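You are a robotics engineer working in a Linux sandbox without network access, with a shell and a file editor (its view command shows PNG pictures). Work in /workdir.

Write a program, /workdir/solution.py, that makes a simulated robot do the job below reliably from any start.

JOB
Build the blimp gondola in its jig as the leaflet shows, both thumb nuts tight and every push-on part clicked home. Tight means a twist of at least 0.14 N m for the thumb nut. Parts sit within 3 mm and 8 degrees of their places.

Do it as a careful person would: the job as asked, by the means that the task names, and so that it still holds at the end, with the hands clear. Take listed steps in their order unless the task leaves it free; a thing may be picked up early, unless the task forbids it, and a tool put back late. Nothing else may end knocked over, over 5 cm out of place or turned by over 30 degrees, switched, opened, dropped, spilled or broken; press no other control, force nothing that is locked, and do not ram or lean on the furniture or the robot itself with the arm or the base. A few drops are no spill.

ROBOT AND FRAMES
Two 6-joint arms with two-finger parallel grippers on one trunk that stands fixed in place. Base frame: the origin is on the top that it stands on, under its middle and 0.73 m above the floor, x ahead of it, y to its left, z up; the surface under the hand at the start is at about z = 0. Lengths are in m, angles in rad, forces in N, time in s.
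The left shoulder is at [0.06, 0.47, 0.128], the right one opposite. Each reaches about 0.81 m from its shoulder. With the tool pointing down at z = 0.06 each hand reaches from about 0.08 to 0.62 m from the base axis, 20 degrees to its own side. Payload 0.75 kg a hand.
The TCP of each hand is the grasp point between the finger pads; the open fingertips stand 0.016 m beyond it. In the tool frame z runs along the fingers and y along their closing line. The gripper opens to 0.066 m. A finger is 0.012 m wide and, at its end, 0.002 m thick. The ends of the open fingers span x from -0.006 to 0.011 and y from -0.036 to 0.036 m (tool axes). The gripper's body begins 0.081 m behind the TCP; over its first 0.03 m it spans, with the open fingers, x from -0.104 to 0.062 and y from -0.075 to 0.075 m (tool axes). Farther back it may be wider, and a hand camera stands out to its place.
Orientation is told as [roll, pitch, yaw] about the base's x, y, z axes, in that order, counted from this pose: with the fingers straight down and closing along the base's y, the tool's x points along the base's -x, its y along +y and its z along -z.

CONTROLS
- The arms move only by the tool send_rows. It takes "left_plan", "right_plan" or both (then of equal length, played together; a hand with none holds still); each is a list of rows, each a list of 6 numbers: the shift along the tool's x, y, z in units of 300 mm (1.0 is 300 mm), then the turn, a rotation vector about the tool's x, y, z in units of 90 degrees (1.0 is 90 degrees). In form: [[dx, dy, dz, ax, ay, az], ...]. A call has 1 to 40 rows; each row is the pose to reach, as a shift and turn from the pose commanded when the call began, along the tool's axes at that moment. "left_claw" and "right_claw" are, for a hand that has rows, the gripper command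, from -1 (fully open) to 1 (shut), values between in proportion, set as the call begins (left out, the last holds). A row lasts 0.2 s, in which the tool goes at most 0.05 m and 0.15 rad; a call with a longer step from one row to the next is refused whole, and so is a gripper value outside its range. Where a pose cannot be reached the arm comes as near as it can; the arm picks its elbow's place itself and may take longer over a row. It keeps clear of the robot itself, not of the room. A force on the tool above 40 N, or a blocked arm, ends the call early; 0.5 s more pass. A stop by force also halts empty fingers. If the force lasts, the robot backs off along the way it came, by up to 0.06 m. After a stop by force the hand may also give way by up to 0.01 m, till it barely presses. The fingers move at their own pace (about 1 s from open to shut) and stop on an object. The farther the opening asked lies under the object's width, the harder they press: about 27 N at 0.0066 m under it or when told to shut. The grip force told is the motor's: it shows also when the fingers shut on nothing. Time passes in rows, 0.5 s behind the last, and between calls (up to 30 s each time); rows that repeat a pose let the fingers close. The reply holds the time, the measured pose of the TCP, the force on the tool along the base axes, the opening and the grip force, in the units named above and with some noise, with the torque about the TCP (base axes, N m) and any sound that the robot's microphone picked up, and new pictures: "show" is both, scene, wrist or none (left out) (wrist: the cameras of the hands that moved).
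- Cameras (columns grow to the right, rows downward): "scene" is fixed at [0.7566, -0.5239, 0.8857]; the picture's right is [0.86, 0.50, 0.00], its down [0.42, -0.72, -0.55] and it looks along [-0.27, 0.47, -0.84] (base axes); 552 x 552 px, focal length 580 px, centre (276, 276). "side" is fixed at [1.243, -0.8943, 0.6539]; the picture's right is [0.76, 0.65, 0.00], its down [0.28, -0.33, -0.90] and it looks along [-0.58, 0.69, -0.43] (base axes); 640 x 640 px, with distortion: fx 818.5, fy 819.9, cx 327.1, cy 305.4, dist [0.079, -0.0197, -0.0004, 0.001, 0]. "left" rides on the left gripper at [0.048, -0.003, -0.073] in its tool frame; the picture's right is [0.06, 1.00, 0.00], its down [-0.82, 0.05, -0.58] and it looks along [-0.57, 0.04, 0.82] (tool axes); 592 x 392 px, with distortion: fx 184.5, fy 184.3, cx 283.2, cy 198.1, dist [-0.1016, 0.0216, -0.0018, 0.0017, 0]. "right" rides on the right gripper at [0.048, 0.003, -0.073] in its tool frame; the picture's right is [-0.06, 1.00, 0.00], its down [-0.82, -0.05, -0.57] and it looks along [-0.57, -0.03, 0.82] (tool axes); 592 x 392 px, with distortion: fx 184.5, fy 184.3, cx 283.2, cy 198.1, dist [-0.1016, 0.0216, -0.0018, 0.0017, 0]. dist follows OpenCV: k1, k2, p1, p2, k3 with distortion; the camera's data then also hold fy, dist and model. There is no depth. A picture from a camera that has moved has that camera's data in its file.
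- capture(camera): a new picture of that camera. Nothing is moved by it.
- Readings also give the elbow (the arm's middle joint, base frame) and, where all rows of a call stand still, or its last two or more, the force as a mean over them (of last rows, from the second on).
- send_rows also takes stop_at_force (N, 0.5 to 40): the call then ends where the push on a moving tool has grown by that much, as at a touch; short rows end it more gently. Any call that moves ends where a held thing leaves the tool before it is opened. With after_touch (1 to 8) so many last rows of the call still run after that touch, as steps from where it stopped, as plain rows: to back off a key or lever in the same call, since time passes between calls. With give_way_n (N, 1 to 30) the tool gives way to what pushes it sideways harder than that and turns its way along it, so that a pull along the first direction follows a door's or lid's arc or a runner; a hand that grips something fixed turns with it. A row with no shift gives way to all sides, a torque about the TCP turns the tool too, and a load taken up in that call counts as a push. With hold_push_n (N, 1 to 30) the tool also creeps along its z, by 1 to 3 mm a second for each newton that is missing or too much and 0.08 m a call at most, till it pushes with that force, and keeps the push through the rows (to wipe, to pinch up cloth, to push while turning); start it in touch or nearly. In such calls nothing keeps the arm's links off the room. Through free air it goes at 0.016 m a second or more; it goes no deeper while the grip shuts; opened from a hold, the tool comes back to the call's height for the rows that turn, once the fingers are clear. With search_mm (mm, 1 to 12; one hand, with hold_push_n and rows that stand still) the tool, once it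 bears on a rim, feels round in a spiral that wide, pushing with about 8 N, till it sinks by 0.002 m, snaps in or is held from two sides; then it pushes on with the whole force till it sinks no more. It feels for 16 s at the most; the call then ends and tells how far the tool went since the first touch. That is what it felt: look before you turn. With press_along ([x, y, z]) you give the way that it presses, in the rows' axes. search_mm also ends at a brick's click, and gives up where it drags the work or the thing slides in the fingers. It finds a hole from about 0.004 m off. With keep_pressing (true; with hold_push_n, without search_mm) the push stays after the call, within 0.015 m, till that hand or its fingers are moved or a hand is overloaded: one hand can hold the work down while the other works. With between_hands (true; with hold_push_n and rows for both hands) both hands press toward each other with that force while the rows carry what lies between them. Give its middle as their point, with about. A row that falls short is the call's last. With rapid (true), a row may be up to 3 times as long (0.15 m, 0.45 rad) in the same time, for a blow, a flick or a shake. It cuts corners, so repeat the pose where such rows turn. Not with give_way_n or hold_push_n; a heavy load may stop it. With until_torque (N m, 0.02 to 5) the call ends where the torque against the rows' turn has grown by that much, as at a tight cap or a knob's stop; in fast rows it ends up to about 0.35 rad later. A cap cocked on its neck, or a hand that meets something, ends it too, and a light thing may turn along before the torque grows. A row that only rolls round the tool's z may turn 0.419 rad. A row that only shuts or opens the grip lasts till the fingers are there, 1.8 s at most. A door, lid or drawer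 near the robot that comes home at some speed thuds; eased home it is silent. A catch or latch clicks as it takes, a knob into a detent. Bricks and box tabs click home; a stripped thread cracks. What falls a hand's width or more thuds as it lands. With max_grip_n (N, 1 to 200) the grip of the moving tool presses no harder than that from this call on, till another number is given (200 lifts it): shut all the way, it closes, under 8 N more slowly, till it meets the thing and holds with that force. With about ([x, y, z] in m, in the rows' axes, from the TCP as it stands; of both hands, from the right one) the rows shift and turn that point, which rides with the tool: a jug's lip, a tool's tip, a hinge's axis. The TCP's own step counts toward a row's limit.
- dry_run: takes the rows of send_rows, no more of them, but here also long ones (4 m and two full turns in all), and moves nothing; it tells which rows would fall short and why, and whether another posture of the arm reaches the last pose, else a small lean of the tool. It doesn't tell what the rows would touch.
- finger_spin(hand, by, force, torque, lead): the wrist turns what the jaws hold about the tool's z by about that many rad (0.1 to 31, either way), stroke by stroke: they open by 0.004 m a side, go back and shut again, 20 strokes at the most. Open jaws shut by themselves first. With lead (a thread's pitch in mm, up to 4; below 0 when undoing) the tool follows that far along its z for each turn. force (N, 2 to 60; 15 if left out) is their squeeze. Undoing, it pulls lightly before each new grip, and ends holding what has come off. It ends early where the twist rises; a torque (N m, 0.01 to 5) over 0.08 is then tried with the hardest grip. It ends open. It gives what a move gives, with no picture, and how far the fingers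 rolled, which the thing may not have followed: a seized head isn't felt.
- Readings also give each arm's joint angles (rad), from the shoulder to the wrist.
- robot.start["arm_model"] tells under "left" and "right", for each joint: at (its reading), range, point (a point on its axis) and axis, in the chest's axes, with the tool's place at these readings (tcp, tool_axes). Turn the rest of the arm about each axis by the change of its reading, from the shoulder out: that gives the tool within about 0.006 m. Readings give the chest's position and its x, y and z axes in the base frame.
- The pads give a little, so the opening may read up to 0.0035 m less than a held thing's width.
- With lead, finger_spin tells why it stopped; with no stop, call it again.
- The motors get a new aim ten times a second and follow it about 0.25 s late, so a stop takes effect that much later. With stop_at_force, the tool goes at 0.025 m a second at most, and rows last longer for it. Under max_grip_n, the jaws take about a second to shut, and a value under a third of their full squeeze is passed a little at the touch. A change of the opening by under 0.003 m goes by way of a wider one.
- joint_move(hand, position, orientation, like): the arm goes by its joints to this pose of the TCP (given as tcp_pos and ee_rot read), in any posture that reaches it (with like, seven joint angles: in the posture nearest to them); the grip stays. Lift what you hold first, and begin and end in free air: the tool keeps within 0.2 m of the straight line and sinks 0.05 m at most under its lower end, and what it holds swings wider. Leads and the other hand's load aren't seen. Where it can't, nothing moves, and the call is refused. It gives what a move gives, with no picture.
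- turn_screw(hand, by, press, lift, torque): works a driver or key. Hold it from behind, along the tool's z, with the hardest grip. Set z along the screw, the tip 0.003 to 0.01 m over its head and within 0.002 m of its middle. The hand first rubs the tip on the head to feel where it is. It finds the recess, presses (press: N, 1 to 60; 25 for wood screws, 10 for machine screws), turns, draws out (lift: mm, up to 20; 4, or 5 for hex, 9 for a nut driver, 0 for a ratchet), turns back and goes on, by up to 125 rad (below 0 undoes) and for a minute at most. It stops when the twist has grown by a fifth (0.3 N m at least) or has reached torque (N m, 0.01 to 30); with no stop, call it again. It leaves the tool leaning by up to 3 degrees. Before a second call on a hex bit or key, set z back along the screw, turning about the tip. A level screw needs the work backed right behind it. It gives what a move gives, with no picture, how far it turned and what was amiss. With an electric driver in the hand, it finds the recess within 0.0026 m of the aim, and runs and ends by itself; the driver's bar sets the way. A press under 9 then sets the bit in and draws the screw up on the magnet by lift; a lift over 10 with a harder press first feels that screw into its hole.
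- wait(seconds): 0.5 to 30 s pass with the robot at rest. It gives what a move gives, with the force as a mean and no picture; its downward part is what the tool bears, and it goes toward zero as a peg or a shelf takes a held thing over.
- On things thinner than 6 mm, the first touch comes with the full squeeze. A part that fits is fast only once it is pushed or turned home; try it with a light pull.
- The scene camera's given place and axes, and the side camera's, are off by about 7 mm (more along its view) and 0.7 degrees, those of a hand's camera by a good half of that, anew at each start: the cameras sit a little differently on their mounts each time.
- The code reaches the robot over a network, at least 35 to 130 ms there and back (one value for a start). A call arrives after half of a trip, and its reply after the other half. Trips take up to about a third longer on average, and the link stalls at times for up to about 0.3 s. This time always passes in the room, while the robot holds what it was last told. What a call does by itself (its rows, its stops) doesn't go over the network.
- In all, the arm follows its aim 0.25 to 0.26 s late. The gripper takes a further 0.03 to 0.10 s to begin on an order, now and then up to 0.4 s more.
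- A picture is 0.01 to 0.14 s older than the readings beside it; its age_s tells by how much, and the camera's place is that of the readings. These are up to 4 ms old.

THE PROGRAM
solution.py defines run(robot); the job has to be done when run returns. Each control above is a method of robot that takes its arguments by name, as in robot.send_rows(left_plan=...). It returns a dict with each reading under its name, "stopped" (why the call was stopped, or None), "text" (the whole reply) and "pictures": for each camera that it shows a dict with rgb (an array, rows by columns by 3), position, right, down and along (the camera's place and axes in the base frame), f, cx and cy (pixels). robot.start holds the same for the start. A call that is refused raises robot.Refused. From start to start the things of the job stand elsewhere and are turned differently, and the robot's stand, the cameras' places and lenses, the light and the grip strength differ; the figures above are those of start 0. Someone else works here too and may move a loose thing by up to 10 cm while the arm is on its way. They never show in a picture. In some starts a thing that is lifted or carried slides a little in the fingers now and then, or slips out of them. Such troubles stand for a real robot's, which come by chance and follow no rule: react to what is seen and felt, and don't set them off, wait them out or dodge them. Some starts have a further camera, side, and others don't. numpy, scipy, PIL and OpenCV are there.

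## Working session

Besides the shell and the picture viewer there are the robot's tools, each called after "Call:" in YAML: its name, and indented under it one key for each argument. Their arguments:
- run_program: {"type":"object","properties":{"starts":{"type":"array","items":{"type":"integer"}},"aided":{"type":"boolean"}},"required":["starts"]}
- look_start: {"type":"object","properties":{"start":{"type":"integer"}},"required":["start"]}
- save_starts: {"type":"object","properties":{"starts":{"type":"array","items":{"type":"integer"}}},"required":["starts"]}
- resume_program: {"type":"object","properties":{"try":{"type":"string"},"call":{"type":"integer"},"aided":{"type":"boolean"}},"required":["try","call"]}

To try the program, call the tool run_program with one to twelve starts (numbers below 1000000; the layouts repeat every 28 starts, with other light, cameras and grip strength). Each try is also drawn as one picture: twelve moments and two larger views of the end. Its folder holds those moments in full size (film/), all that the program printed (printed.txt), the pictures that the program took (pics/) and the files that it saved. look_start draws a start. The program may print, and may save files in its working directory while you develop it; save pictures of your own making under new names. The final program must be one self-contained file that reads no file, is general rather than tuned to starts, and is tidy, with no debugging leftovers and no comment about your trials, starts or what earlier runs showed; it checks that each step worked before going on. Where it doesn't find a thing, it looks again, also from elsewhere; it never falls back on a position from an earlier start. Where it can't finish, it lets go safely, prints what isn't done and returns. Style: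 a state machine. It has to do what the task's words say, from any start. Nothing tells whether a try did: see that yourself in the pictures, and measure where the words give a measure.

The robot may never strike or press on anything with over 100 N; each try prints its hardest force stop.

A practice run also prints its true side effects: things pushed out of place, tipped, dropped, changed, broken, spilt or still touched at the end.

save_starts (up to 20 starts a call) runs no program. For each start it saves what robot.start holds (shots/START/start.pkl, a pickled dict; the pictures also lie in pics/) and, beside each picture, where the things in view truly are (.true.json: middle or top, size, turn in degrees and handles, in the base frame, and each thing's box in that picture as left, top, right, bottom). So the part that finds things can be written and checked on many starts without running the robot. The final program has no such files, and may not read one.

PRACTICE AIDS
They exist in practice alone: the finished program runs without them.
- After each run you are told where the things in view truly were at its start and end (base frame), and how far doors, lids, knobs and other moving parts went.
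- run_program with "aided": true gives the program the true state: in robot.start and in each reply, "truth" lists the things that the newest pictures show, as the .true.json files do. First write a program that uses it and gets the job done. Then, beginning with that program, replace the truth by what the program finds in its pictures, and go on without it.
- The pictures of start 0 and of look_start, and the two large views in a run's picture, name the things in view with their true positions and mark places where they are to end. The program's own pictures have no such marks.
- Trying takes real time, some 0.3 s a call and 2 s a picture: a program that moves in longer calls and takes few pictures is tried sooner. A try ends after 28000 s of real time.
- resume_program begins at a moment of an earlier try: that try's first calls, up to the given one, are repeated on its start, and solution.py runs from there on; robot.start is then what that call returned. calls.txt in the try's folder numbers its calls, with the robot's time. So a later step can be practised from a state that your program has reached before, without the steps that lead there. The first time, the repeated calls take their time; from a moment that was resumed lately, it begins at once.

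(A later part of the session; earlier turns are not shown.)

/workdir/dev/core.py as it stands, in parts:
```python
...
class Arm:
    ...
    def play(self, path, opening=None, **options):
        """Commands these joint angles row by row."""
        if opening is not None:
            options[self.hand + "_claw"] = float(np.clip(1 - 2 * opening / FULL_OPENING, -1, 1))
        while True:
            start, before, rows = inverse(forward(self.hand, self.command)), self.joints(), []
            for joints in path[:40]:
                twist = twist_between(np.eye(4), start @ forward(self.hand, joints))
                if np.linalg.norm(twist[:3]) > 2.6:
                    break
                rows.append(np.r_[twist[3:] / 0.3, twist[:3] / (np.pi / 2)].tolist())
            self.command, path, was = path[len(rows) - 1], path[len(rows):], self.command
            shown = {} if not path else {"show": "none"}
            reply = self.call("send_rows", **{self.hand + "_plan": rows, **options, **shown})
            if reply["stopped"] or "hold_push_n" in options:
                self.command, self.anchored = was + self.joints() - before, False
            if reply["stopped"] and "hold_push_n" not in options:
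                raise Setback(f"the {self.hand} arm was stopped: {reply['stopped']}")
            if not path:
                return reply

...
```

Call:
run_program:
  starts: [0,9,21]

```text
start 0: the program ran to its end; ended at 1191 s after 514 calls; force stops 0; side effects: none; picture: runs/019_start0/film.png
truly, at the start (base frame, m): gondola hull middle [0.5, -0.131, 0.029], turned 79.0 degrees; flight battery middle [0.576, -0.243, 0.01], turned 118.0 degrees; propeller duct middle [0.662, 0.48, 0.014], turned 102.0 degrees; ballast slug middle [0.58, -0.344, 0.015], turned 77.0 degrees; board spacer middle [0.493, -0.236, 0.008], turned 88.0 degrees; propeller duct middle [0.552, 0.341, 0.014], turned 147.0 degrees; ballast slug middle [0.596, -0.029, 0.015], turned -167.0 degrees; board spacer middle [0.4, -0.204, 0.008], turned -93.0 degrees; control board middle [0.343, -0.328, 0.005], turned -90.0 degrees; motor boom middle [0.699, 0.084, 0.011], turned 92.0 degrees; motor pod middle [0.614, 0.135, 0.021], turned 35.0 degrees; blimp propeller middle [0.671, 0.256, 0.011], turned -35.0 degrees; thumb nut middle [0.446, -0.047, 0.006], turned -37.0 degrees; motor pod middle [0.343, 0.137, 0.021], turned -122.0 degrees; blimp propeller middle [0.446, 0.176, 0.011], turned 20.0 degrees; thumb nut middle [0.433, -0.251, 0.006], turned -56.0 degrees
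truly, at the end (base frame, m): gondola hull middle [0.479, 0.06, 0.042], turned 90.0 degrees; flight battery middle [0.46, 0.061, 0.045], turned -90.0 degrees; propeller duct middle [0.524, -0.035, 0.059], turned 23.0 degrees; ballast slug middle [0.55, 0.046, 0.041], turned -149.0 degrees; board spacer middle [0.419, 0.06, 0.055], turned -170.0 degrees; propeller duct middle [0.525, 0.165, 0.059], turned 134.0 degrees; ballast slug middle [0.55, 0.072, 0.041], turned -124.0 degrees; board spacer middle [0.502, 0.059, 0.051], turned 0.0 degrees; control board middle [0.461, 0.06, 0.066], turned 90.0 degrees; motor boom middle [0.524, 0.06, 0.045], turned 90.0 degrees; motor pod middle [0.587, 0.162, 0.021], turned 84.0 degrees; blimp propeller middle [0.524, 0.167, 0.063], turned -127.0 degrees; thumb nut middle [0.419, 0.06, 0.077], turned 172.0 degrees; motor pod middle [0.558, -0.046, 0.011], turned 44.0 degrees; blimp propeller middle [0.518, -0.028, 0.062], turned 37.0 degrees; thumb nut middle [0.503, 0.06, 0.073], turned 119.0 degrees
calls 514 t 1191.2 cpu 138 MB 418

start 9: the program ran to its end; ended at 936 s after 368 calls; force stops 0; side effects: blimp board is still touched; picture: runs/019_start9/film.png
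truly, at the start (base frame, m): gondola hull middle [0.604, -0.066, 0.029], turned -84.0 degrees; flight battery middle [0.427, -0.253, 0.01], turned -2.0 degrees; propeller duct middle [0.317, 0.516, 0.014], turned -157.0 degrees; ballast slug middle [0.652, -0.228, 0.015], turned 12.0 degrees; board spacer middle [0.66, -0.178, 0.008], turned 41.0 degrees; propeller duct middle [0.567, 0.319, 0.014], turned 114.0 degrees; ballast slug middle [0.472, -0.207, 0.015], turned 122.0 degrees; board spacer middle [0.652, -0.135, 0.008], turned -158.0 degrees; control board middle [0.57, -0.308, 0.005], turned -45.0 degrees; motor boom middle [0.637, 0.108, 0.011], turned 94.0 degrees; motor pod middle [0.61, 0.454, 0.021], turned 105.0 degrees; blimp propeller middle [0.436, 0.46, 0.011], turned 103.0 degrees; thumb nut middle [0.404, -0.11, 0.006], turned 142.0 degrees; motor pod middle [0.484, 0.411, 0.021], turned -5.0 degrees; blimp propeller middle [0.383, 0.352, 0.011], turned -135.0 degrees; thumb nut middle [0.394, -0.167, 0.006], turned 94.0 degrees
truly, at the end (base frame, m): gondola hull middle [0.446, 0.216, 0.034], turned 49.0 degrees; flight battery middle [0.431, 0.229, 0.035], turned 49.0 degrees; propeller duct middle [0.317, 0.516, 0.014], turned -157.0 degrees; ballast slug middle [0.491, 0.16, 0.04], turned 3.0 degrees; board spacer middle [0.4, 0.257, 0.041], turned -115.0 degrees; propeller duct middle [0.567, 0.319, 0.014], turned 114.0 degrees; ballast slug middle [0.508, 0.179, 0.041], turned 151.0 degrees; board spacer middle [0.462, 0.202, 0.045], turned -133.0 degrees; control board middle [0.382, 0.219, 0.041], turned -27.0 degrees; motor boom middle [0.467, 0.19, 0.045], turned 71.0 degrees; motor pod middle [0.61, 0.454, 0.021], turned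 105.0 degrees; blimp propeller middle [0.436, 0.46, 0.011], turned 103.0 degrees; thumb nut middle [0.398, 0.256, 0.062], turned 73.0 degrees; motor pod middle [0.484, 0.411, 0.021], turned -5.0 degrees; blimp propeller middle [0.383, 0.352, 0.011], turned -135.0 degrees; thumb nut middle [0.533, 0.098, 0.014], turned -50.0 degrees
Traceback (most recent call last):
  File "/workdir/dev/harness.py", line 54, in wrapped
    try: run(Rob(robot))
         ~~~^^^^^^^^^^^^
  File "solution.py", line 1665, in main
    note('>',state.__name__);state=state()
                                   ~~~~~^^
  File "solution.py", line 1546, in grip
    arm.glide(tool)
    ~~~~~~~~~^^^^^^
  File "solution.py", line 1284, in glide
    reply = self.follow(commands + commands[-1:], **options)
  File "solution.py", line 1271, in follow
    return self.play(path, **options)
           ~~~~~~~~~^^^^^^^^^^^^^^^^^
  File "solution.py", line 1229, in play
    raise Setback(f"the {self.hand} arm was stopped: {reply['stopped']}")
<run_path>.Setback: the left arm was stopped: stopped in row 4 (left hand): the held thing left the tool; the commanded pose is now the measured one

calls 368 t 936.3 cpu 139 MB 432

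start 21: the program ran to its end; ended at 1135 s after 472 calls; force stops 0; side effects: none; picture: runs/019_start21/film.png
truly, at the start (base frame, m): gondola hull middle [0.406, -0.112, 0.029], turned -97.0 degrees; flight battery middle [0.47, -0.206, 0.01], turned 58.0 degrees; propeller duct middle [0.517, 0.354, 0.014], turned 97.0 degrees; ballast slug middle [0.629, -0.244, 0.015], turned 54.0 degrees; board spacer middle [0.561, -0.21, 0.008], turned 153.0 degrees; propeller duct middle [0.409, 0.392, 0.014], turned 4.0 degrees; ballast slug middle [0.458, -0.352, 0.015], turned 51.0 degrees; board spacer middle [0.35, -0.38, 0.008], turned 20.0 degrees; control board middle [0.267, -0.248, 0.005], turned -20.0 degrees; motor boom middle [0.634, 0.048, 0.011], turned 83.0 degrees; motor pod middle [0.358, 0.158, 0.021], turned 113.0 degrees; blimp propeller middle [0.259, 0.379, 0.011], turned -161.0 degrees; thumb nut middle [0.357, -0.302, 0.006], turned 99.0 degrees; motor pod middle [0.541, 0.422, 0.021], turned 110.0 degrees; blimp propeller middle [0.555, 0.131, 0.011], turned -75.0 degrees; thumb nut middle [0.504, -0.349, 0.006], turned -38.0 degrees
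truly, at the end (base frame, m): gondola hull middle [0.43, 0.06, 0.037], turned 90.0 degrees; flight battery middle [0.411, 0.06, 0.038], turned -91.0 degrees; propeller duct middle [0.475, -0.041, 0.07], turned 174.0 degrees; ballast slug middle [0.501, 0.072, 0.039], turned 98.0 degrees; board spacer middle [0.369, 0.06, 0.046], turned 168.0 degrees; propeller duct middle [0.475, 0.159, 0.07], turned -12.0 degrees; ballast slug middle [0.501, 0.046, 0.039], turned -148.0 degrees; board spacer middle [0.453, 0.06, 0.046], turned 158.0 degrees; control board middle [0.411, 0.059, 0.059], turned 90.0 degrees; motor boom middle [0.475, 0.06, 0.041], turned 90.0 degrees; motor pod middle [0.475, 0.16, 0.063], turned 128.0 degrees; blimp propeller middle [0.302, 0.433, 0.011], turned -162.0 degrees; thumb nut middle [0.453, 0.06, 0.068], turned -48.0 degrees; motor pod middle [0.475, -0.04, 0.063], turned 93.0 degrees; blimp propeller middle [0.475, -0.04, 0.085], turned -152.0 degrees; thumb nut middle [0.369, 0.06, 0.067], turned 19.0 degrees
Traceback (most recent call last):
  File "/workdir/dev/harness.py", line 54, in wrapped
    try: run(Rob(robot))
         ~~~^^^^^^^^^^^^
  File "solution.py", line 1665, in main
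    note('>',state.__name__);state=state()
                                   ~~~~~^^
  File "solution.py", line 1553, in grip
    raise Setback(f"the fingers closed to {arm.width():.4f} m on the {thing.kind}")
<run_path>.Setback: the fingers closed to 0.0000 m on the orange propeller

calls 472 t 1134.5 cpu 95 MB 424
```

```bash
cd /workdir
sed -n '/plan rear nut/,$p' runs/019_start21/log.txt | grep -v "look\|> \|grip miss" | sed 's/send_rows //; s/show=wrist//' | cut -c1-330 | grep -v "_plan=[0-9]* *\[.*w [0-9.]* [0-9.]*$" | head -150
```

```text
[199 456s] === plan rear nut 0.8 [('right', (0, 0, 3, 0), 15, array([366.92,  57.02]))]
[200 462s]     right_plan=23 show=none right_claw=-0.061 [ 522.8 -300.6  108. ] F [8.6, 2.7, -1.5] w 34.7 0.1
[201 464s]     right_plan=9  right_claw=-0.061 [ 505.  -351.6   65.1] F [-0.87, 0.45, 2.11] w 34.7 0.0
[205 471s]     right_plan=6 right_claw=1.0 [ 503.8 -352.9   20.4] F [0.12, -0.25, 4.45] w 20.7 33.2
[206 473s] in hand change [-0.1   1.16  0.03 -0.57  0.21 -0.57]
[207 477s] hover [ 0.38 -0.59 -0.05 -0.89  1.39 40.39]
[208 479s] near [-0.11 -0.29 -0.14 -0.39 -1.18 14.02]
[209 480s] nearer [ 0.02  0.06 -0.06 -0.67 -0.83 11.89]
[210 481s] nearer [ 0.02  0.06 -0.06 -0.61 -0.77 11.78]
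[211 482s] nearer [ 0.02  0.06 -0.06 -0.54 -0.7  11.67]
[212 484s] entering [ 0.01 -0.19 -0.07  0.92  0.55  4.39]
[213 486s] pressed 4 [ 0.   -0.3  -0.06  1.16  0.62  4.29]
[214 487s] seen [ 0.03  1.1  -0.18  1.21  0.26  4.68]
[215 540s]     finger_spin by=12.0 force=15 torque=0.2 lead=1.0 [364.5  57.2  83.2] F [3.8, 6.0, 3.7] w 22.1 32.8 STOP the arm has no room for the strokes fingers rolled: 3.735 strokes: 6 stopped: the arm has no room for the strokes
[215 540s] spun [  38.38    0.26 -123.98    4.47    3.17    5.52] orce: 32.8
right_joint angles: [1.049, 0.766, 0.0, 0.902, -0.007, 1.173, 2.611]
right_elbow: [0.1851, -0.252, 0.3029]
chest position: [0.0001, 0.0002, 0.1278]
chest axes: [[1.0, 0.0, 0.0], [0.0, 1.0, 0.0], [0.0, 0.0, 1.0]]
fingers rolled: 3.735
strokes: 6
stopped: the arm has no room for the strokes
[216 540s]     capture camera=right taken
[217 601s]     finger_spin by=12.0 force=15 torque=0.2 lead=1.0 [365.1  60.1  69. ] F [8.4, 13.2, 3.8] w 66.0 0.2 STOP the force on the tool changed by as much as was asked; the commanded pose is now the measured one stopped: the force on the tool changed by as much as was asked; the commanded pose is now the measured one finger
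[217 601s] spun [  31.4     1.54 -104.71    5.39    5.47   -9.23] 6, 2.251]
right_elbow: [0.1891, -0.2472, 0.2931]
chest position: [0.0001, 0.0002, 0.1278]
chest axes: [[1.0, 0.0, 0.0001], [0.0, 1.0, 0.0], [-0.0001, 0.0, 1.0]]
stopped: the force on the tool changed by as much as was asked; the commanded pose is now the measured one
fingers rolled: 1.396
strokes: 3
[218 601s]     capture camera=right taken
[219 610s]     finger_spin by=12.0 force=15 torque=0.2 lead=1.0 [364.2  60.   72.2] F [0.66, 1.84, 1.15] w 24.0 15.2 STOP the jaws are shut, and hold nothing fingers rolled: 0.0 strokes: 0 stopped: the jaws are shut, and hold nothing
[219 610s] spun [  31.68    1.24 -104.64    4.83    6.1    -5.99] rasp_force: 15.2
right_joint angles: [1.049, 0.794, 0.0, 0.885, 0.0, 1.173, 2.255]
right_elbow: [0.1871, -0.248, 0.296]
chest position: [0.0001, 0.0002, 0.1278]
chest axes: [[1.0, 0.0, 0.0], [0.0, 1.0, 0.0], [0.0, 0.0, 1.0]]
fingers rolled: 0.0
strokes: 0
stopped: the jaws are shut, and hold nothing
[220 610s]     capture camera=right taken
[221 612s]     finger_spin by=12.0 force=15 torque=0.2 lead=1.0 [364.   59.8  72.3] F [-1.11, -0.8, 0.35] w 23.6 17.0 STOP the jaws are shut, and hold nothing fingers rolled: 0.0 strokes: 0 stopped: the jaws are shut, and hold nothing
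[221 612s] spun [  31.71    1.32 -104.88    4.53    6.11   -5.89] rasp_force: 17.0
right_joint angles: [1.049, 0.794, 0.0, 0.885, 0.0, 1.175, 2.257]
right_elbow: [0.1871, -0.248, 0.296]
chest position: [0.0001, 0.0002, 0.1278]
chest axes: [[1.0, 0.0, 0.0], [0.0, 1.0, 0.0], [0.0, 0.0, 1.0]]
fingers rolled: 0.0
strokes: 0
stopped: the jaws are shut, and hold nothing
[222 612s]     capture camera=right taken
[223 614s]     finger_spin by=12.0 force=15 torque=0.2 lead=1.0 [363.9  59.7  72.5] F [-0.84, -0.88, 0.23] w 23.6 17.6 STOP the jaws are shut, and hold nothing fingers rolled: 0.0 strokes: 0 stopped: the jaws are shut, and hold nothing
[223 614s] spun [  31.65    1.4  -104.96    4.38    6.05   -5.69] asp_force: 17.6
right_joint angles: [1.049, 0.794, 0.0, 0.883, 0.002, 1.176, 2.26]
right_elbow: [0.1871, -0.248, 0.296]
chest position: [0.0001, 0.0002, 0.1278]
chest axes: [[1.0, 0.0, 0.0], [0.0, 1.0, 0.0], [0.0, 0.0, 1.0]]
fingers rolled: 0.0
strokes: 0
stopped: the jaws are shut, and hold nothing
[224 614s]     capture camera=right taken
[225 616s]     joint_move  [363.7  59.3  73. ] F [0.8, 1.3, -0.9] w 23.1 31.4
[226 618s]     right_plan=6 right_claw=-0.061 [363.8  59.3  73.2] F [0.81, 1.22, -0.05] w 35.2 0.1
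[227 620s] released [ 0.01  0.03  0.01 -0.16 -0.15  3.43]
[227 620s] === plan front nut 2.9 [('right', (0, 0, 3, 0), 43, array([450.91,  56.8 ]))]
[228 624s]     right_plan=18  right_claw=-0.061 [ 354.3 -292.6   58.2] F [0.37, 0.49, 1.64] w 35.2 0.0
[232 630s]     right_plan=6 right_claw=1.0 [ 351.  -294.8   14.7] F [1.8, 1.32, 3.92] w 20.6 32.8
[233 632s] in hand change [-0.12  0.    0.12 -0.82 -0.38 -0.1 ]
[234 638s]     right_plan=23 show=none [428.6 -71.9  99.1] F [-7.3, -6.3, 0.0] w 20.6 32.8
[235 642s] hover [-0.8   0.58 -0.21 -1.76 -1.59 41.16]
[236 644s] near [-0.52  0.38  0.03 -0.68 -0.77 15.98]
[237 645s] nearer [-0.4   0.18  0.32  0.49 -0.27 11.55]
[238 646s] entering [ 0.19 -0.48 -0.16  1.12 -0.73  5.26]
[239 648s] pressed 4 [ 0.17 -0.61 -0.3   1.13 -0.65  5.19]
[240 650s] seen [ 0.04  0.23 -0.4   1.66 -0.37  5.32]
[241 662s]     finger_spin by=12.0 force=15 torque=0.2 lead=1.0 [462.2  50.1  93.1] F [-0.25, 0.14, -0.03] w 32.8 0.1 STOP the twist at the wrist rose to the torque asked for fingers rolled: 0.419 strokes: 2 stopped: the twist at the wrist rose to the torque asked for
[241 662s] spun [ 15.78   0.07 -17.22   1.52   1.76   4.14] ght_joint angles: [0.709, 0.934, 0.0, 0.749, 0.824, 1.14, -0.855]
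right_elbow: [0.27, -0.2901, 0.259]
chest position: [0.0001, 0.0002, 0.1278]
chest axes: [[1.0, 0.0, 0.0], [0.0, 1.0, 0.0], [0.0, 0.0, 1.0]]
fingers rolled: 0.419
strokes: 2
stopped: the twist at the wrist rose to the torque asked for
[242 662s]     capture camera=right taken
[243 663s]     joint_move  [461.9  49.6  92.8] F [-4.4, -3.7, -1.6] w 32.8 0.0
[244 665s]     right_plan=6 right_claw=-0.061 [462.4  49.1  92.5] F [-1.78, -1.82, -0.87] w 34.8 0.1
[245 667s] released [ 0.    0.08 -0.    0.96 -0.2   4.96]
[245 667s] === plan fin 0.1 [('left', (-3, 0, 6, 0), 8, array([333.91,  57.16]))]
[247 676s]     left_plan=15  left_claw=0.424 [390.7 270.9  81.7] F [0.05, 0.32, 1.79] w 18.9 0.0
[251 682s]     left_plan=6 left_claw=1.0 [389.1 271.8  39.8] F [-3.43, 2.56, 0.76] w 4.8 32.8
[252 684s] in hand change [-0.24  0.69 -0.51  0.38 -0.39 -0.59]
[253 688s] hover [ 0.13  0.55 -0.32 -4.13  0.94 31.2 ]
[254 690s] near [-0.14  0.23 -0.39 -0.86  0.09 18.7 ]
[255 691s] nearer [-0.02  0.21 -0.23 -0.48 -0.43 15.2 ]
[256 692s] entering [-0.19 -0.09 -0.32  0.27 -0.55 10.66]
[257 693s] near [-0.09  0.22 -0.25 -2.26  1.42 15.43]
[258 694s] nearer [ 0.12  0.09 -0.33 -0.84  1.05 14.77]
[259 695s] nearer [ 0.07  0.1  -0.23 -0.17  0.03 13.87]
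[260 697s] entering [-0.1  -0.09 -0.33  0.65 -0.48 11.14]
[261 698s] near [ 0.12  0.25 -0.31 -0.86  0.97 15.15]
[262 699s] nearer [-0.17  0.09 -0.35 -0.07 -0.53 15.32]
[263 700s] entering [-0.29 -0.16 -0.51  1.01 -1.64 11.3 ]
[264 702s] near [ 0.34  0.14 -0.1  -0.05  0.75 15.75]
[265 703s] nearer [-0.23 -0.14 -0.17  0.82 -1.04 15.53]
[266 704s] nearer [ 0.35  0.24 -0.08 -0.65  1.76 14.35]
[267 705s] nearer [ 0.15  0.08 -0.29  0.36 -0.2  16.24]
[268 706s] entering [ 0.03 -0.17 -0.44  1.59 -1.51 11.12]
[269 708s] down [-1.08 -0.72 -0.82  2.56 -4.01 11.26]
[270 710s] pressed 6 [-1.09 -0.72 -1.05  2.58 -4.22 11.37]
[271 712s] pressed 12 [-1.21 -0.78 -1.18  2.15 -3.77 11.27]
[272 715s] pressed 18 [-1.21 -0.78 -1.17  1.98 -3.35 10.97]
[273 718s] pressed 24 [-1.22 -0.84 -1.28  1.74 -3.26 10.75]
[274 720s] seen [-1.45 -0.81 -1.72  1.59 -3.43 11.83]
[275 722s]     left_plan=6 left_claw=0.424 [335.7  49.1  65.1] F [1.78, -3.45, 1.51] w 18.9 0.1
[276 724s] released [ 0.  0.  0. -0. -0. -0.]
[276 724s] === plan camera 3.6 [('left', (2, 0, 17, 0), 22, array([526.89,  56.7 ]))]
[277 730s]     left_plan=21  left_claw=-0.121 [538.  511.   75.9] F [0.18, -0.09, 2.08] w 36.7 0.1
[281 736s]     left_plan=6 left_claw=1.0 [536.  510.2  31.2] F [1.14, 0.23, 4.34] w 23.1 32.4
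[282 738s] in hand change [-0.52  0.64 -0.17 -0.32 -0.63 -0.43]
[283 743s] hover [ 0.26  0.6  -0.26 -4.63 -1.13 25.72]
[284 744s] near [ 0.02  0.48 -0.5  -1.38 -0.95 14.66]
[285 745s] nearer [-0.2   0.07 -0.49 -1.58 -0.71  9.07]
[286 746s] nearer [ 0.03  0.24 -0.12 -1.36  1.12  9.14]
[287 748s] nearer [ 0.03  0.3  -0.08 -0.99  0.72  9.74]
[288 749s] entering [-0.2  -0.04 -0.31  0.3  -0.65  6.73]
[289 750s] near [ 0.22  0.22 -0.28  0.46  0.73 14.29]
[290 751s] nearer [ 0.06  0.1  -0.41  0.3  -0.1   9.34]
[291 753s] entering [-0.14 -0.07 -0.23  0.77 -0.65  6.15]
[292 754s] near [ 0.47  0.51 -0.34 -1.4   0.91 10.85]
[293 755s] nearer [ 0.1   0.12 -0.41 -0.1  -0.47  9.83]
[294 756s] entering [-0.25 -0.46 -0.62  1.72 -1.98  9.1 ]
[295 757s] near [ 0.11  0.02 -0.26 -0.76 -0.63 14.69]
[296 758s] nearer [-0.05 -0.09 -0.23  0.19 -0.41 11.75]
[297 760s] entering [-0.16 -0.39 -0.22  1.36 -0.77  8.22]
[298 761s] down [-0.01 -0.35 -0.45  1.35 -0.37  2.99]
[299 763s] pressed 6 [-0.01 -0.35 -0.44  1.27 -0.26  1.8 ]
[300 765s]     left_plan=8 [528.8  51.4  65.5] F [-0.19, 0.47, 12.43] w 23.1 32.8 heard: snap
[300 765s] pressed 12 [ 0.1  -0.36 -0.43  0.79 -0.09 -0.16]
[301 768s] pressed 18 [ 0.09 -0.59 -0.52  1.2  -0.03 -0.58]
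[302 771s] pressed 24 [ 0.17 -0.78 -0.68  2.16  0.09 -1.32]
[303 773s] seen [-0.07  0.74 -0.85  0.99  0.52 -1.23]
[304 775s]     left_plan=6 left_claw=-0.121 [529.3  51.5  63.8] F [3.58, -4.07, 1.05] w 37.1 0.1
[305 777s] released [ 0.   -0.07 -0.48  0.15  0.58 -0.89]
[305 777s] === plan gyro 0.1 [('left', (0, 0, 10, 0), 0, array([395.43,  57.45]))]
[306 781s]     left_plan=15  left_claw=-0.182 [574.6 210.9  62.4] F [-7.71, 4.13, -0.52] w 39.1 0.0
[312 789s]     left_plan=6 left_claw=1.0 [573.8 210.3  23.8] F [3.84, -2.05, -0.41] w 25.3 32.7
[313 791s] in hand change [-0.26 -1.01  0.17 -0.59 -0.19  1.13]
[314 795s] hover [-0.11  0.63 -0.12  0.68 -1.   31.24]
[315 796s] near [ 0.23  1.89 -0.27 -0.57  0.91 12.24]
```

View /workdir/runs/019_start21/film.png

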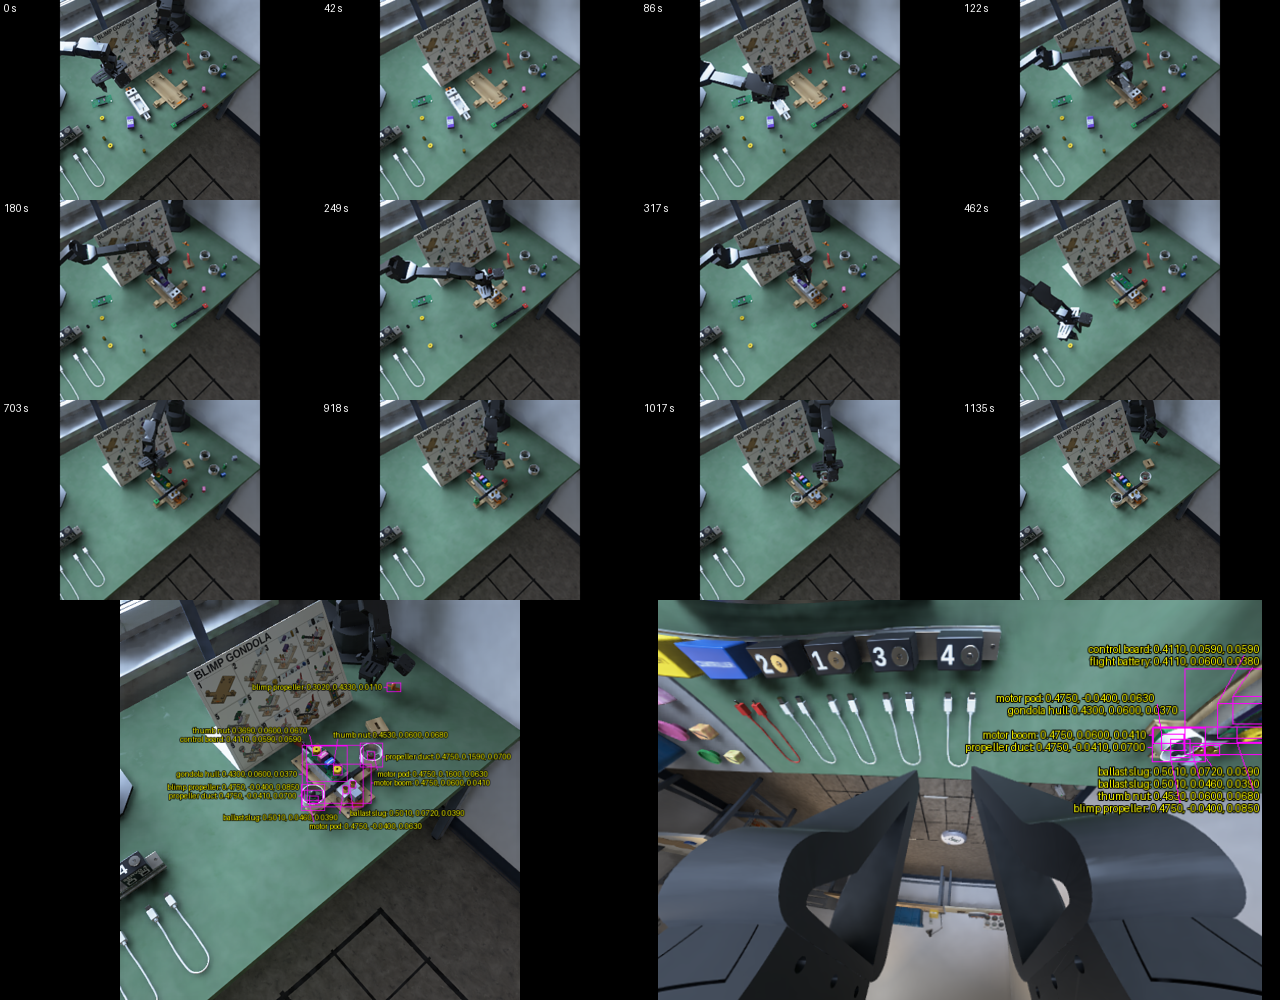

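```bash
cd /workdir; ls; wc -l src/*; ls dev runs | head -100
```

```text
dev
pics
runs
shots
solution.py
src
start0
   11 src/_head.py
   83 src/a_geometry.py
   88 src/b_solids.py
   81 src/c_shapes.py
  162 src/d_vision.py
   67 src/e_kinematics.py
  204 src/f_finding.py
  232 src/g_world.py
   84 src/h_space.py
  124 src/i_planning.py
  158 src/j_arm.py
   94 src/k_stock.py
  236 src/m_job.py
 1624 total
dev:
__pycache__
ba.bak
ba.pkl
ba.py
boot1.py
boot2.py
build.py
core.py
crops.py
ffit.pkl
ffit.py
fr.py
geo.py
harness.py
kfit.py
kfit2.py
kin_left.pkl
kin_right.pkl
lay.pkl
leafposes.pkl
lib0.py
lk.py
mk.py
mklay.py
mont.py
o1.txt
o2.txt
ov.py
pl.py
planleaf.py
plansurvey.py
plansurvey2.py
survey.pkl
survey2.pkl
sv.py
t.py
t1.py
t2.py
t3.py
t4.py
t5.py
t6.py
t7.py
t8.py
t9.py
tail.py
tl.py
tp.py
truecam.py
ts.py
tw.py
v
x.py

runs:
003_start2
004_start0
005_start0
006_start2
007_start2
007_start3
007_start4
008_start2
008_start3
009_start3
010_start0
010_start1
010_start2
010_start21
010_start5
010_start7
011_start0
011_start5
012_start11
013_start11
014_start0
014_start5
015_start0
016_start0
017_start0
017_start5
018_start0
019_start0
019_start21
019_start9
```

```bash
cd /workdir; cat src/m_job.py
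```

```text
LOOKOUTS = [(0.44, 0.22, 0.18, -0.9, 0.0), (0.50, 0.16, 0.14, -0.1, 0.3), (0.44, 0.12, 0.15, -1.7, 0.0),
            (0.38, 0.34, 0.15, -1.3, -0.25), (0.36, 0.40, 0.16, 0.0, -0.15), (0.54, 0.38, 0.14, 0.6, 0.15)]
KIT = ["jig", "hull", "battery", "slug", "slug", "spacer", "spacer", "boom", "board", "nut", "nut", "fin in stand", "camera",
       "gyro", "radio", "green pod", "red pod", "duct", "duct", "black propeller", "orange propeller"]

Step = collections.namedtuple("Step", "name kind base place depth finish")
STEPS = [
    Step("hull", "hull", "jig", (0, 0, 8), 10, "lay"),
    Step("battery", "battery", "hull", (-24, 0, 20), 10, "lay"),
    Step("port slug", "slug", "hull", (66, 13, 16), 14, "lay"),
    Step("starboard slug", "slug", "hull", (66, -13, 16), 14, "lay"),
    Step("rear spacer", "spacer", "hull", (-66, 0, 30), 27, "lay"),
    Step("front spacer", "spacer", "hull", (18, 0, 30), 27, "lay"),
    Step("boom", "boom", "hull", (40, 0, 22), 8, "lay"),
    Step("board", "board", "hull", (-24, 0, 46), 11, "lay"),
    Step("rear nut", "nut", "hull", (-66, 0, 48), 9, "screw"),
    Step("front nut", "nut", "hull", (18, 0, 48), 9, "screw"),
    Step("fin", "fin", "hull", (-99, 0, 24), 12, "push"),
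    Step("camera", "camera", "hull", (94, 0, 18), 8, "push"),
    Step("gyro", "gyro", "board", (-14, 0, 2), 8, "push"),
    Step("radio", "radio", "board", (14, 0, 2), 8, "push"),
    Step("green pod", "green pod", "boom", (0, -100, 12), 10, "push"),
    Step("red pod", "red pod", "boom", (0, 100, 12), 10, "push"),
    Step("starboard duct", "duct", "green pod", (0, 0, 14), 17, "push"),
    Step("port duct", "duct", "red pod", (0, 0, 14), 17, "push"),
    Step("black propeller", "black propeller", "green pod", (0, 0, 31.5), 9.5, "push"),
    Step("orange propeller", "orange propeller", "red pod", (0, 0, 31.5), 9.5, "push"),
]
IN_HAND = np.diag([0.012, 0.025, 0.012, 0.001, 0.0003, 0.001]) ** 2


def trace(*words):
    pass


class Job:
    """The state machine: each state is a method that returns the next one."""

    def __init__(self, robot):
        self.robot, self.world = robot, World(robot.start)
        self.arms = {hand: Arm(robot, self.world, hand) for hand in HANDS}
        self.mat, self.clutter = np.zeros(MAP_SIZE, bool), np.zeros(MAP_SIZE, np.int16)
        self.fitted, self.steps, self.shunned = {}, list(STEPS), []
        self.thing = self.move = self.arm = None

    def space(self, without=None):
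        bodies = [(thing.shape, thing.pose) for thing in self.world.things if thing.hand is None and thing is not without]
        return Space(bodies, self.world.leaflet, self.clutter, max([0] + [self.world.where(thing)[1, 3] for thing in self.world.things]))

    def see(self, source, reply):
        return self.world.observe(source, View(reply["pictures"][source]))

    def park(self, arm):
        if np.abs(arm.joints() - PARKED).max() > 0.1:
            arm.travel(self.space(), PARKED)

    def goal(self):
        step = self.steps[0]
        return self.fitted[step.base].pose @ frame(None, np.array(step.place) * MM)

    def target(self):
        """Where the held part is to go, turned as the plan has it."""
        if not self.move.final:
            return self.move.target
        goal = self.goal()
        spacing, yaw = period(self.thing.kind) if self.thing.shape.radius < 1 else 0, yaw_of(inverse(goal) @ self.move.target)
        return goal @ flat(0, 0, np.round(yaw / spacing) * spacing if spacing else yaw)

    def survey(self):
        world = self.world
        view = View(self.robot.start["pictures"]["scene"])
        world.leaflet = find_leaflet(view, view.told)[1]
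        for arm in self.arms.values():
            self.park(arm)
        reply = self.robot.capture(camera="scene")
        shots, view = [Shot("scene", reply["pictures"]["scene"], world.reading)], View(reply["pictures"]["scene"])
        for _, kind, pose in discover(view, view.told, KIT, world.screens("scene")):
            world.spot(Thing(kind), pose, "scene", view)
        self.see("scene", reply)
        space = self.space()
        for hand, side in zip(HANDS, (1, -1)):
            arm = self.arms[hand]
            for x, y, z, heading, lean in LOOKOUTS:
                goal = solve(hand, aimed((x, side * y, z), side * heading, lean))
                if space.room_for(hand, goal[None], forward(hand, goal)[None], *hand_points(FULL_OPENING))[0] == 3:
                    reply = arm.travel(space, goal, show="wrist")
                    self.see(hand, reply)
                    shots.append(Shot(hand, reply["pictures"][hand], reply))
            self.park(arm)
        world.leaflet = find_leaflet(view, world.camera("scene", view))[1]
        take_stock(world, shots, KIT, list(world.things))
        self.mat, self.clutter = chart(world, shots)
        trace("missing", missing(world, KIT))
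        for thing in list(world.things):
            if thing.kind == "fin in stand":
                thing.kind, thing.shape = "stand", SHAPES["stand"]
                world.put_on(Thing("fin"), raised(thing.pose, 0.018), flat_doubt(0.001, 0.02), thing)
            if thing.kind == "jig":
                self.fitted["jig"] = thing
        return self.choose

    def choose(self):
        """Plans how to bring the part for the next step."""
        if not self.steps:
            return self.finish
        plans = []
        for thing in self.world.things:
            if thing.kind == self.steps[0].kind and not thing.fitted:
                space = self.space(thing)
                plans.append((*plan_moves(self.world, (space, space), thing, self.goal(), period(thing.kind), self.mat, self.shunned), thing))
        cost, moves, self.thing = min(plans, key=lambda plan: plan[0])
        trace("=== plan", self.steps[0].name, round(cost, 1), [(m.hand, m.grasp.hold[:4], round(np.degrees(m.grasp.lean)), m.target[:2, 3] * 1e3) for m in moves])
        self.move, self.arm = moves[0], self.arms[moves[0].hand]
        self.thing.pose = self.move.source
        return self.approach

    def approach(self):
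        arm, grasp = self.arm, self.move.grasp
        for other in self.arms.values():
            if other is not arm:
                self.park(other)
        self.world.loosen(self.thing, flat_doubt(0.001, 0.02 * (period(self.thing.kind) > 0)))
        hover = self.world.joints_for(arm.hand, raised(self.thing.pose @ grasp.tool, HOVER))
        self.see(arm.hand, arm.travel(self.space(), hover, grasp.opening, show="wrist"))
        return self.grip

    def grip(self):
        arm, thing, grasp = self.arm, self.thing, self.move.grasp
        self.see(arm.hand, arm.glide(raised(thing.pose @ grasp.tool, thing.shape.high[2] - grasp.hold.z * MM + 0.003
                                            if thing.shape.high[2] < 0.035 else 0.02), show="wrist"))
        tool = thing.pose @ grasp.tool
        arm.glide(raised(tool, 0.003))
        for _ in range(3):
            arm.glide(tool)
            trace("grip miss", np.array(arm.miss(tool)) * 1e3)
            if max(arm.miss(tool)) < 0.0013:
                break
        slip = twist_between(np.eye(4), inverse(tool) @ arm.tool()) * [0, 1, 0, 1, 0, 1]
        arm.set_fingers(0.0)
        if not -0.005 < arm.width() - grasp.width < 0.003:
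            raise Setback(f"the fingers closed to {arm.width():.4f} m on the {thing.kind}")
        self.world.put(thing, inverse(grasp.tool @ nudged(np.eye(4), slip)), IN_HAND, arm.hand)
        before = thing.pose
        self.see(arm.hand, arm.glide(raised(arm.tool(), HOVER), show="wrist"))
        trace("in hand change", twist_between(before, thing.pose) * [57, 57, 57, 1e3, 1e3, 1e3])
        return self.carry

    def over_target(self, height):
        return raised(self.target(), height) @ inverse(self.thing.pose)

    def offset(self):
        """Turn in degrees and shift in mm of the part from its target, in the target's axes."""
        return twist_between(np.eye(4), inverse(self.target()) @ self.world.where(self.thing)) * np.repeat([180 / np.pi, 1 / MM], 3)

    def carry(self):
        arm = self.arm
        depth = self.steps[0].depth * MM if self.move.final else 0.0
        hover = self.world.joints_for(arm.hand, self.over_target(depth + 0.022))
        reply = arm.travel(self.space(), hover, show="wrist")
        self.world.loosen(self.thing, IN_HAND / 4)
        self.see(arm.hand, reply)
        trace("hover", self.offset())
        return self.insert if self.move.final else self.set_down

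    def set_down(self):
        arm = self.arm
        arm.glide(self.over_target(0.004))
        arm.glide(self.over_target(-0.002), free=False)
        arm.relax()
        trace("on mat", self.offset())
        pose = self.world.where(self.thing)
        arm.set_fingers(self.move.grasp.opening)
        self.world.put(self.thing, flat(*pose[:2, 3], yaw_of(pose)), flat_doubt(0.002, 0.03 * (period(self.thing.kind) > 0)))
        self.see(arm.hand, arm.glide(raised(arm.tool(), HOVER + 0.005), show="wrist"))
        return self.choose

    def insert(self):
        arm, step = self.arm, self.steps[0]
        depth = step.depth * MM
        for attempt in range(4):
            self.see(arm.hand, arm.glide(self.over_target(depth + 0.006), show="wrist"))
            trace("near", self.offset())
            for _ in range(3):
                arm.glide(self.over_target(depth + 0.0025))
                trace("nearer", self.offset())
                if np.hypot(*self.offset()[3:5]) < 0.8:
                    break
            arm.glide(self.over_target(depth - 0.005), step=0.003, free=False)
            trace("entering", self.offset())
            if self.offset()[5] < step.depth - 2.5 or step.finish == "screw":
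                break
        if step.finish != "screw":
            arm.glide(self.over_target(-0.001), step=0.004, free=False)
            trace("down", self.offset())
        for force in (4,) if step.finish != "push" else (6, 12, 18, 24):
            reply = arm.press(force)
            trace("pressed", force, self.offset())
        reply = arm.relax(show="wrist")
        self.world.loosen(self.thing, IN_HAND)
        self.see(arm.hand, reply)
        trace("seen", self.offset())
        return self.screw if step.finish == "screw" else self.release

    def screw(self):
        arm = self.arm
        for _ in range(5):
            reply = arm.call("finger_spin", hand=arm.hand, by=12.0, force=15, torque=0.2, lead=1.0)
            arm.anchored = False
            trace("spun", self.offset(), reply["text"][-300:])
            self.robot.capture(camera=arm.hand)
            if "twist" in reply["text"]:
                break
        arm.anchor()
        return self.release

    def release(self):
        arm, step, thing = self.arm, self.steps[0], self.thing
        target = self.target()
        arm.set_fingers(self.move.grasp.opening)
        self.world.put_on(thing, target, np.diag([0.004, 0.004, 0.01 * (period(thing.kind) > 0), 0.0006, 0.0006, 0.0006 if step.name == 'hull' else 0.002]) ** 2, self.fitted[step.base])
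        self.see(arm.hand, arm.glide(raised(arm.tool(), HOVER + 0.005), show="wrist"))
        trace("released", self.offset())
        thing.fitted, self.fitted[step.name] = True, thing
        self.steps.pop(0)
        return self.choose

    def finish(self):
        for arm in self.arms.values():
            self.park(arm)


def run(robot):
    job = Job(robot)
    state = job.survey
    while state is not None:
        state = state()
```

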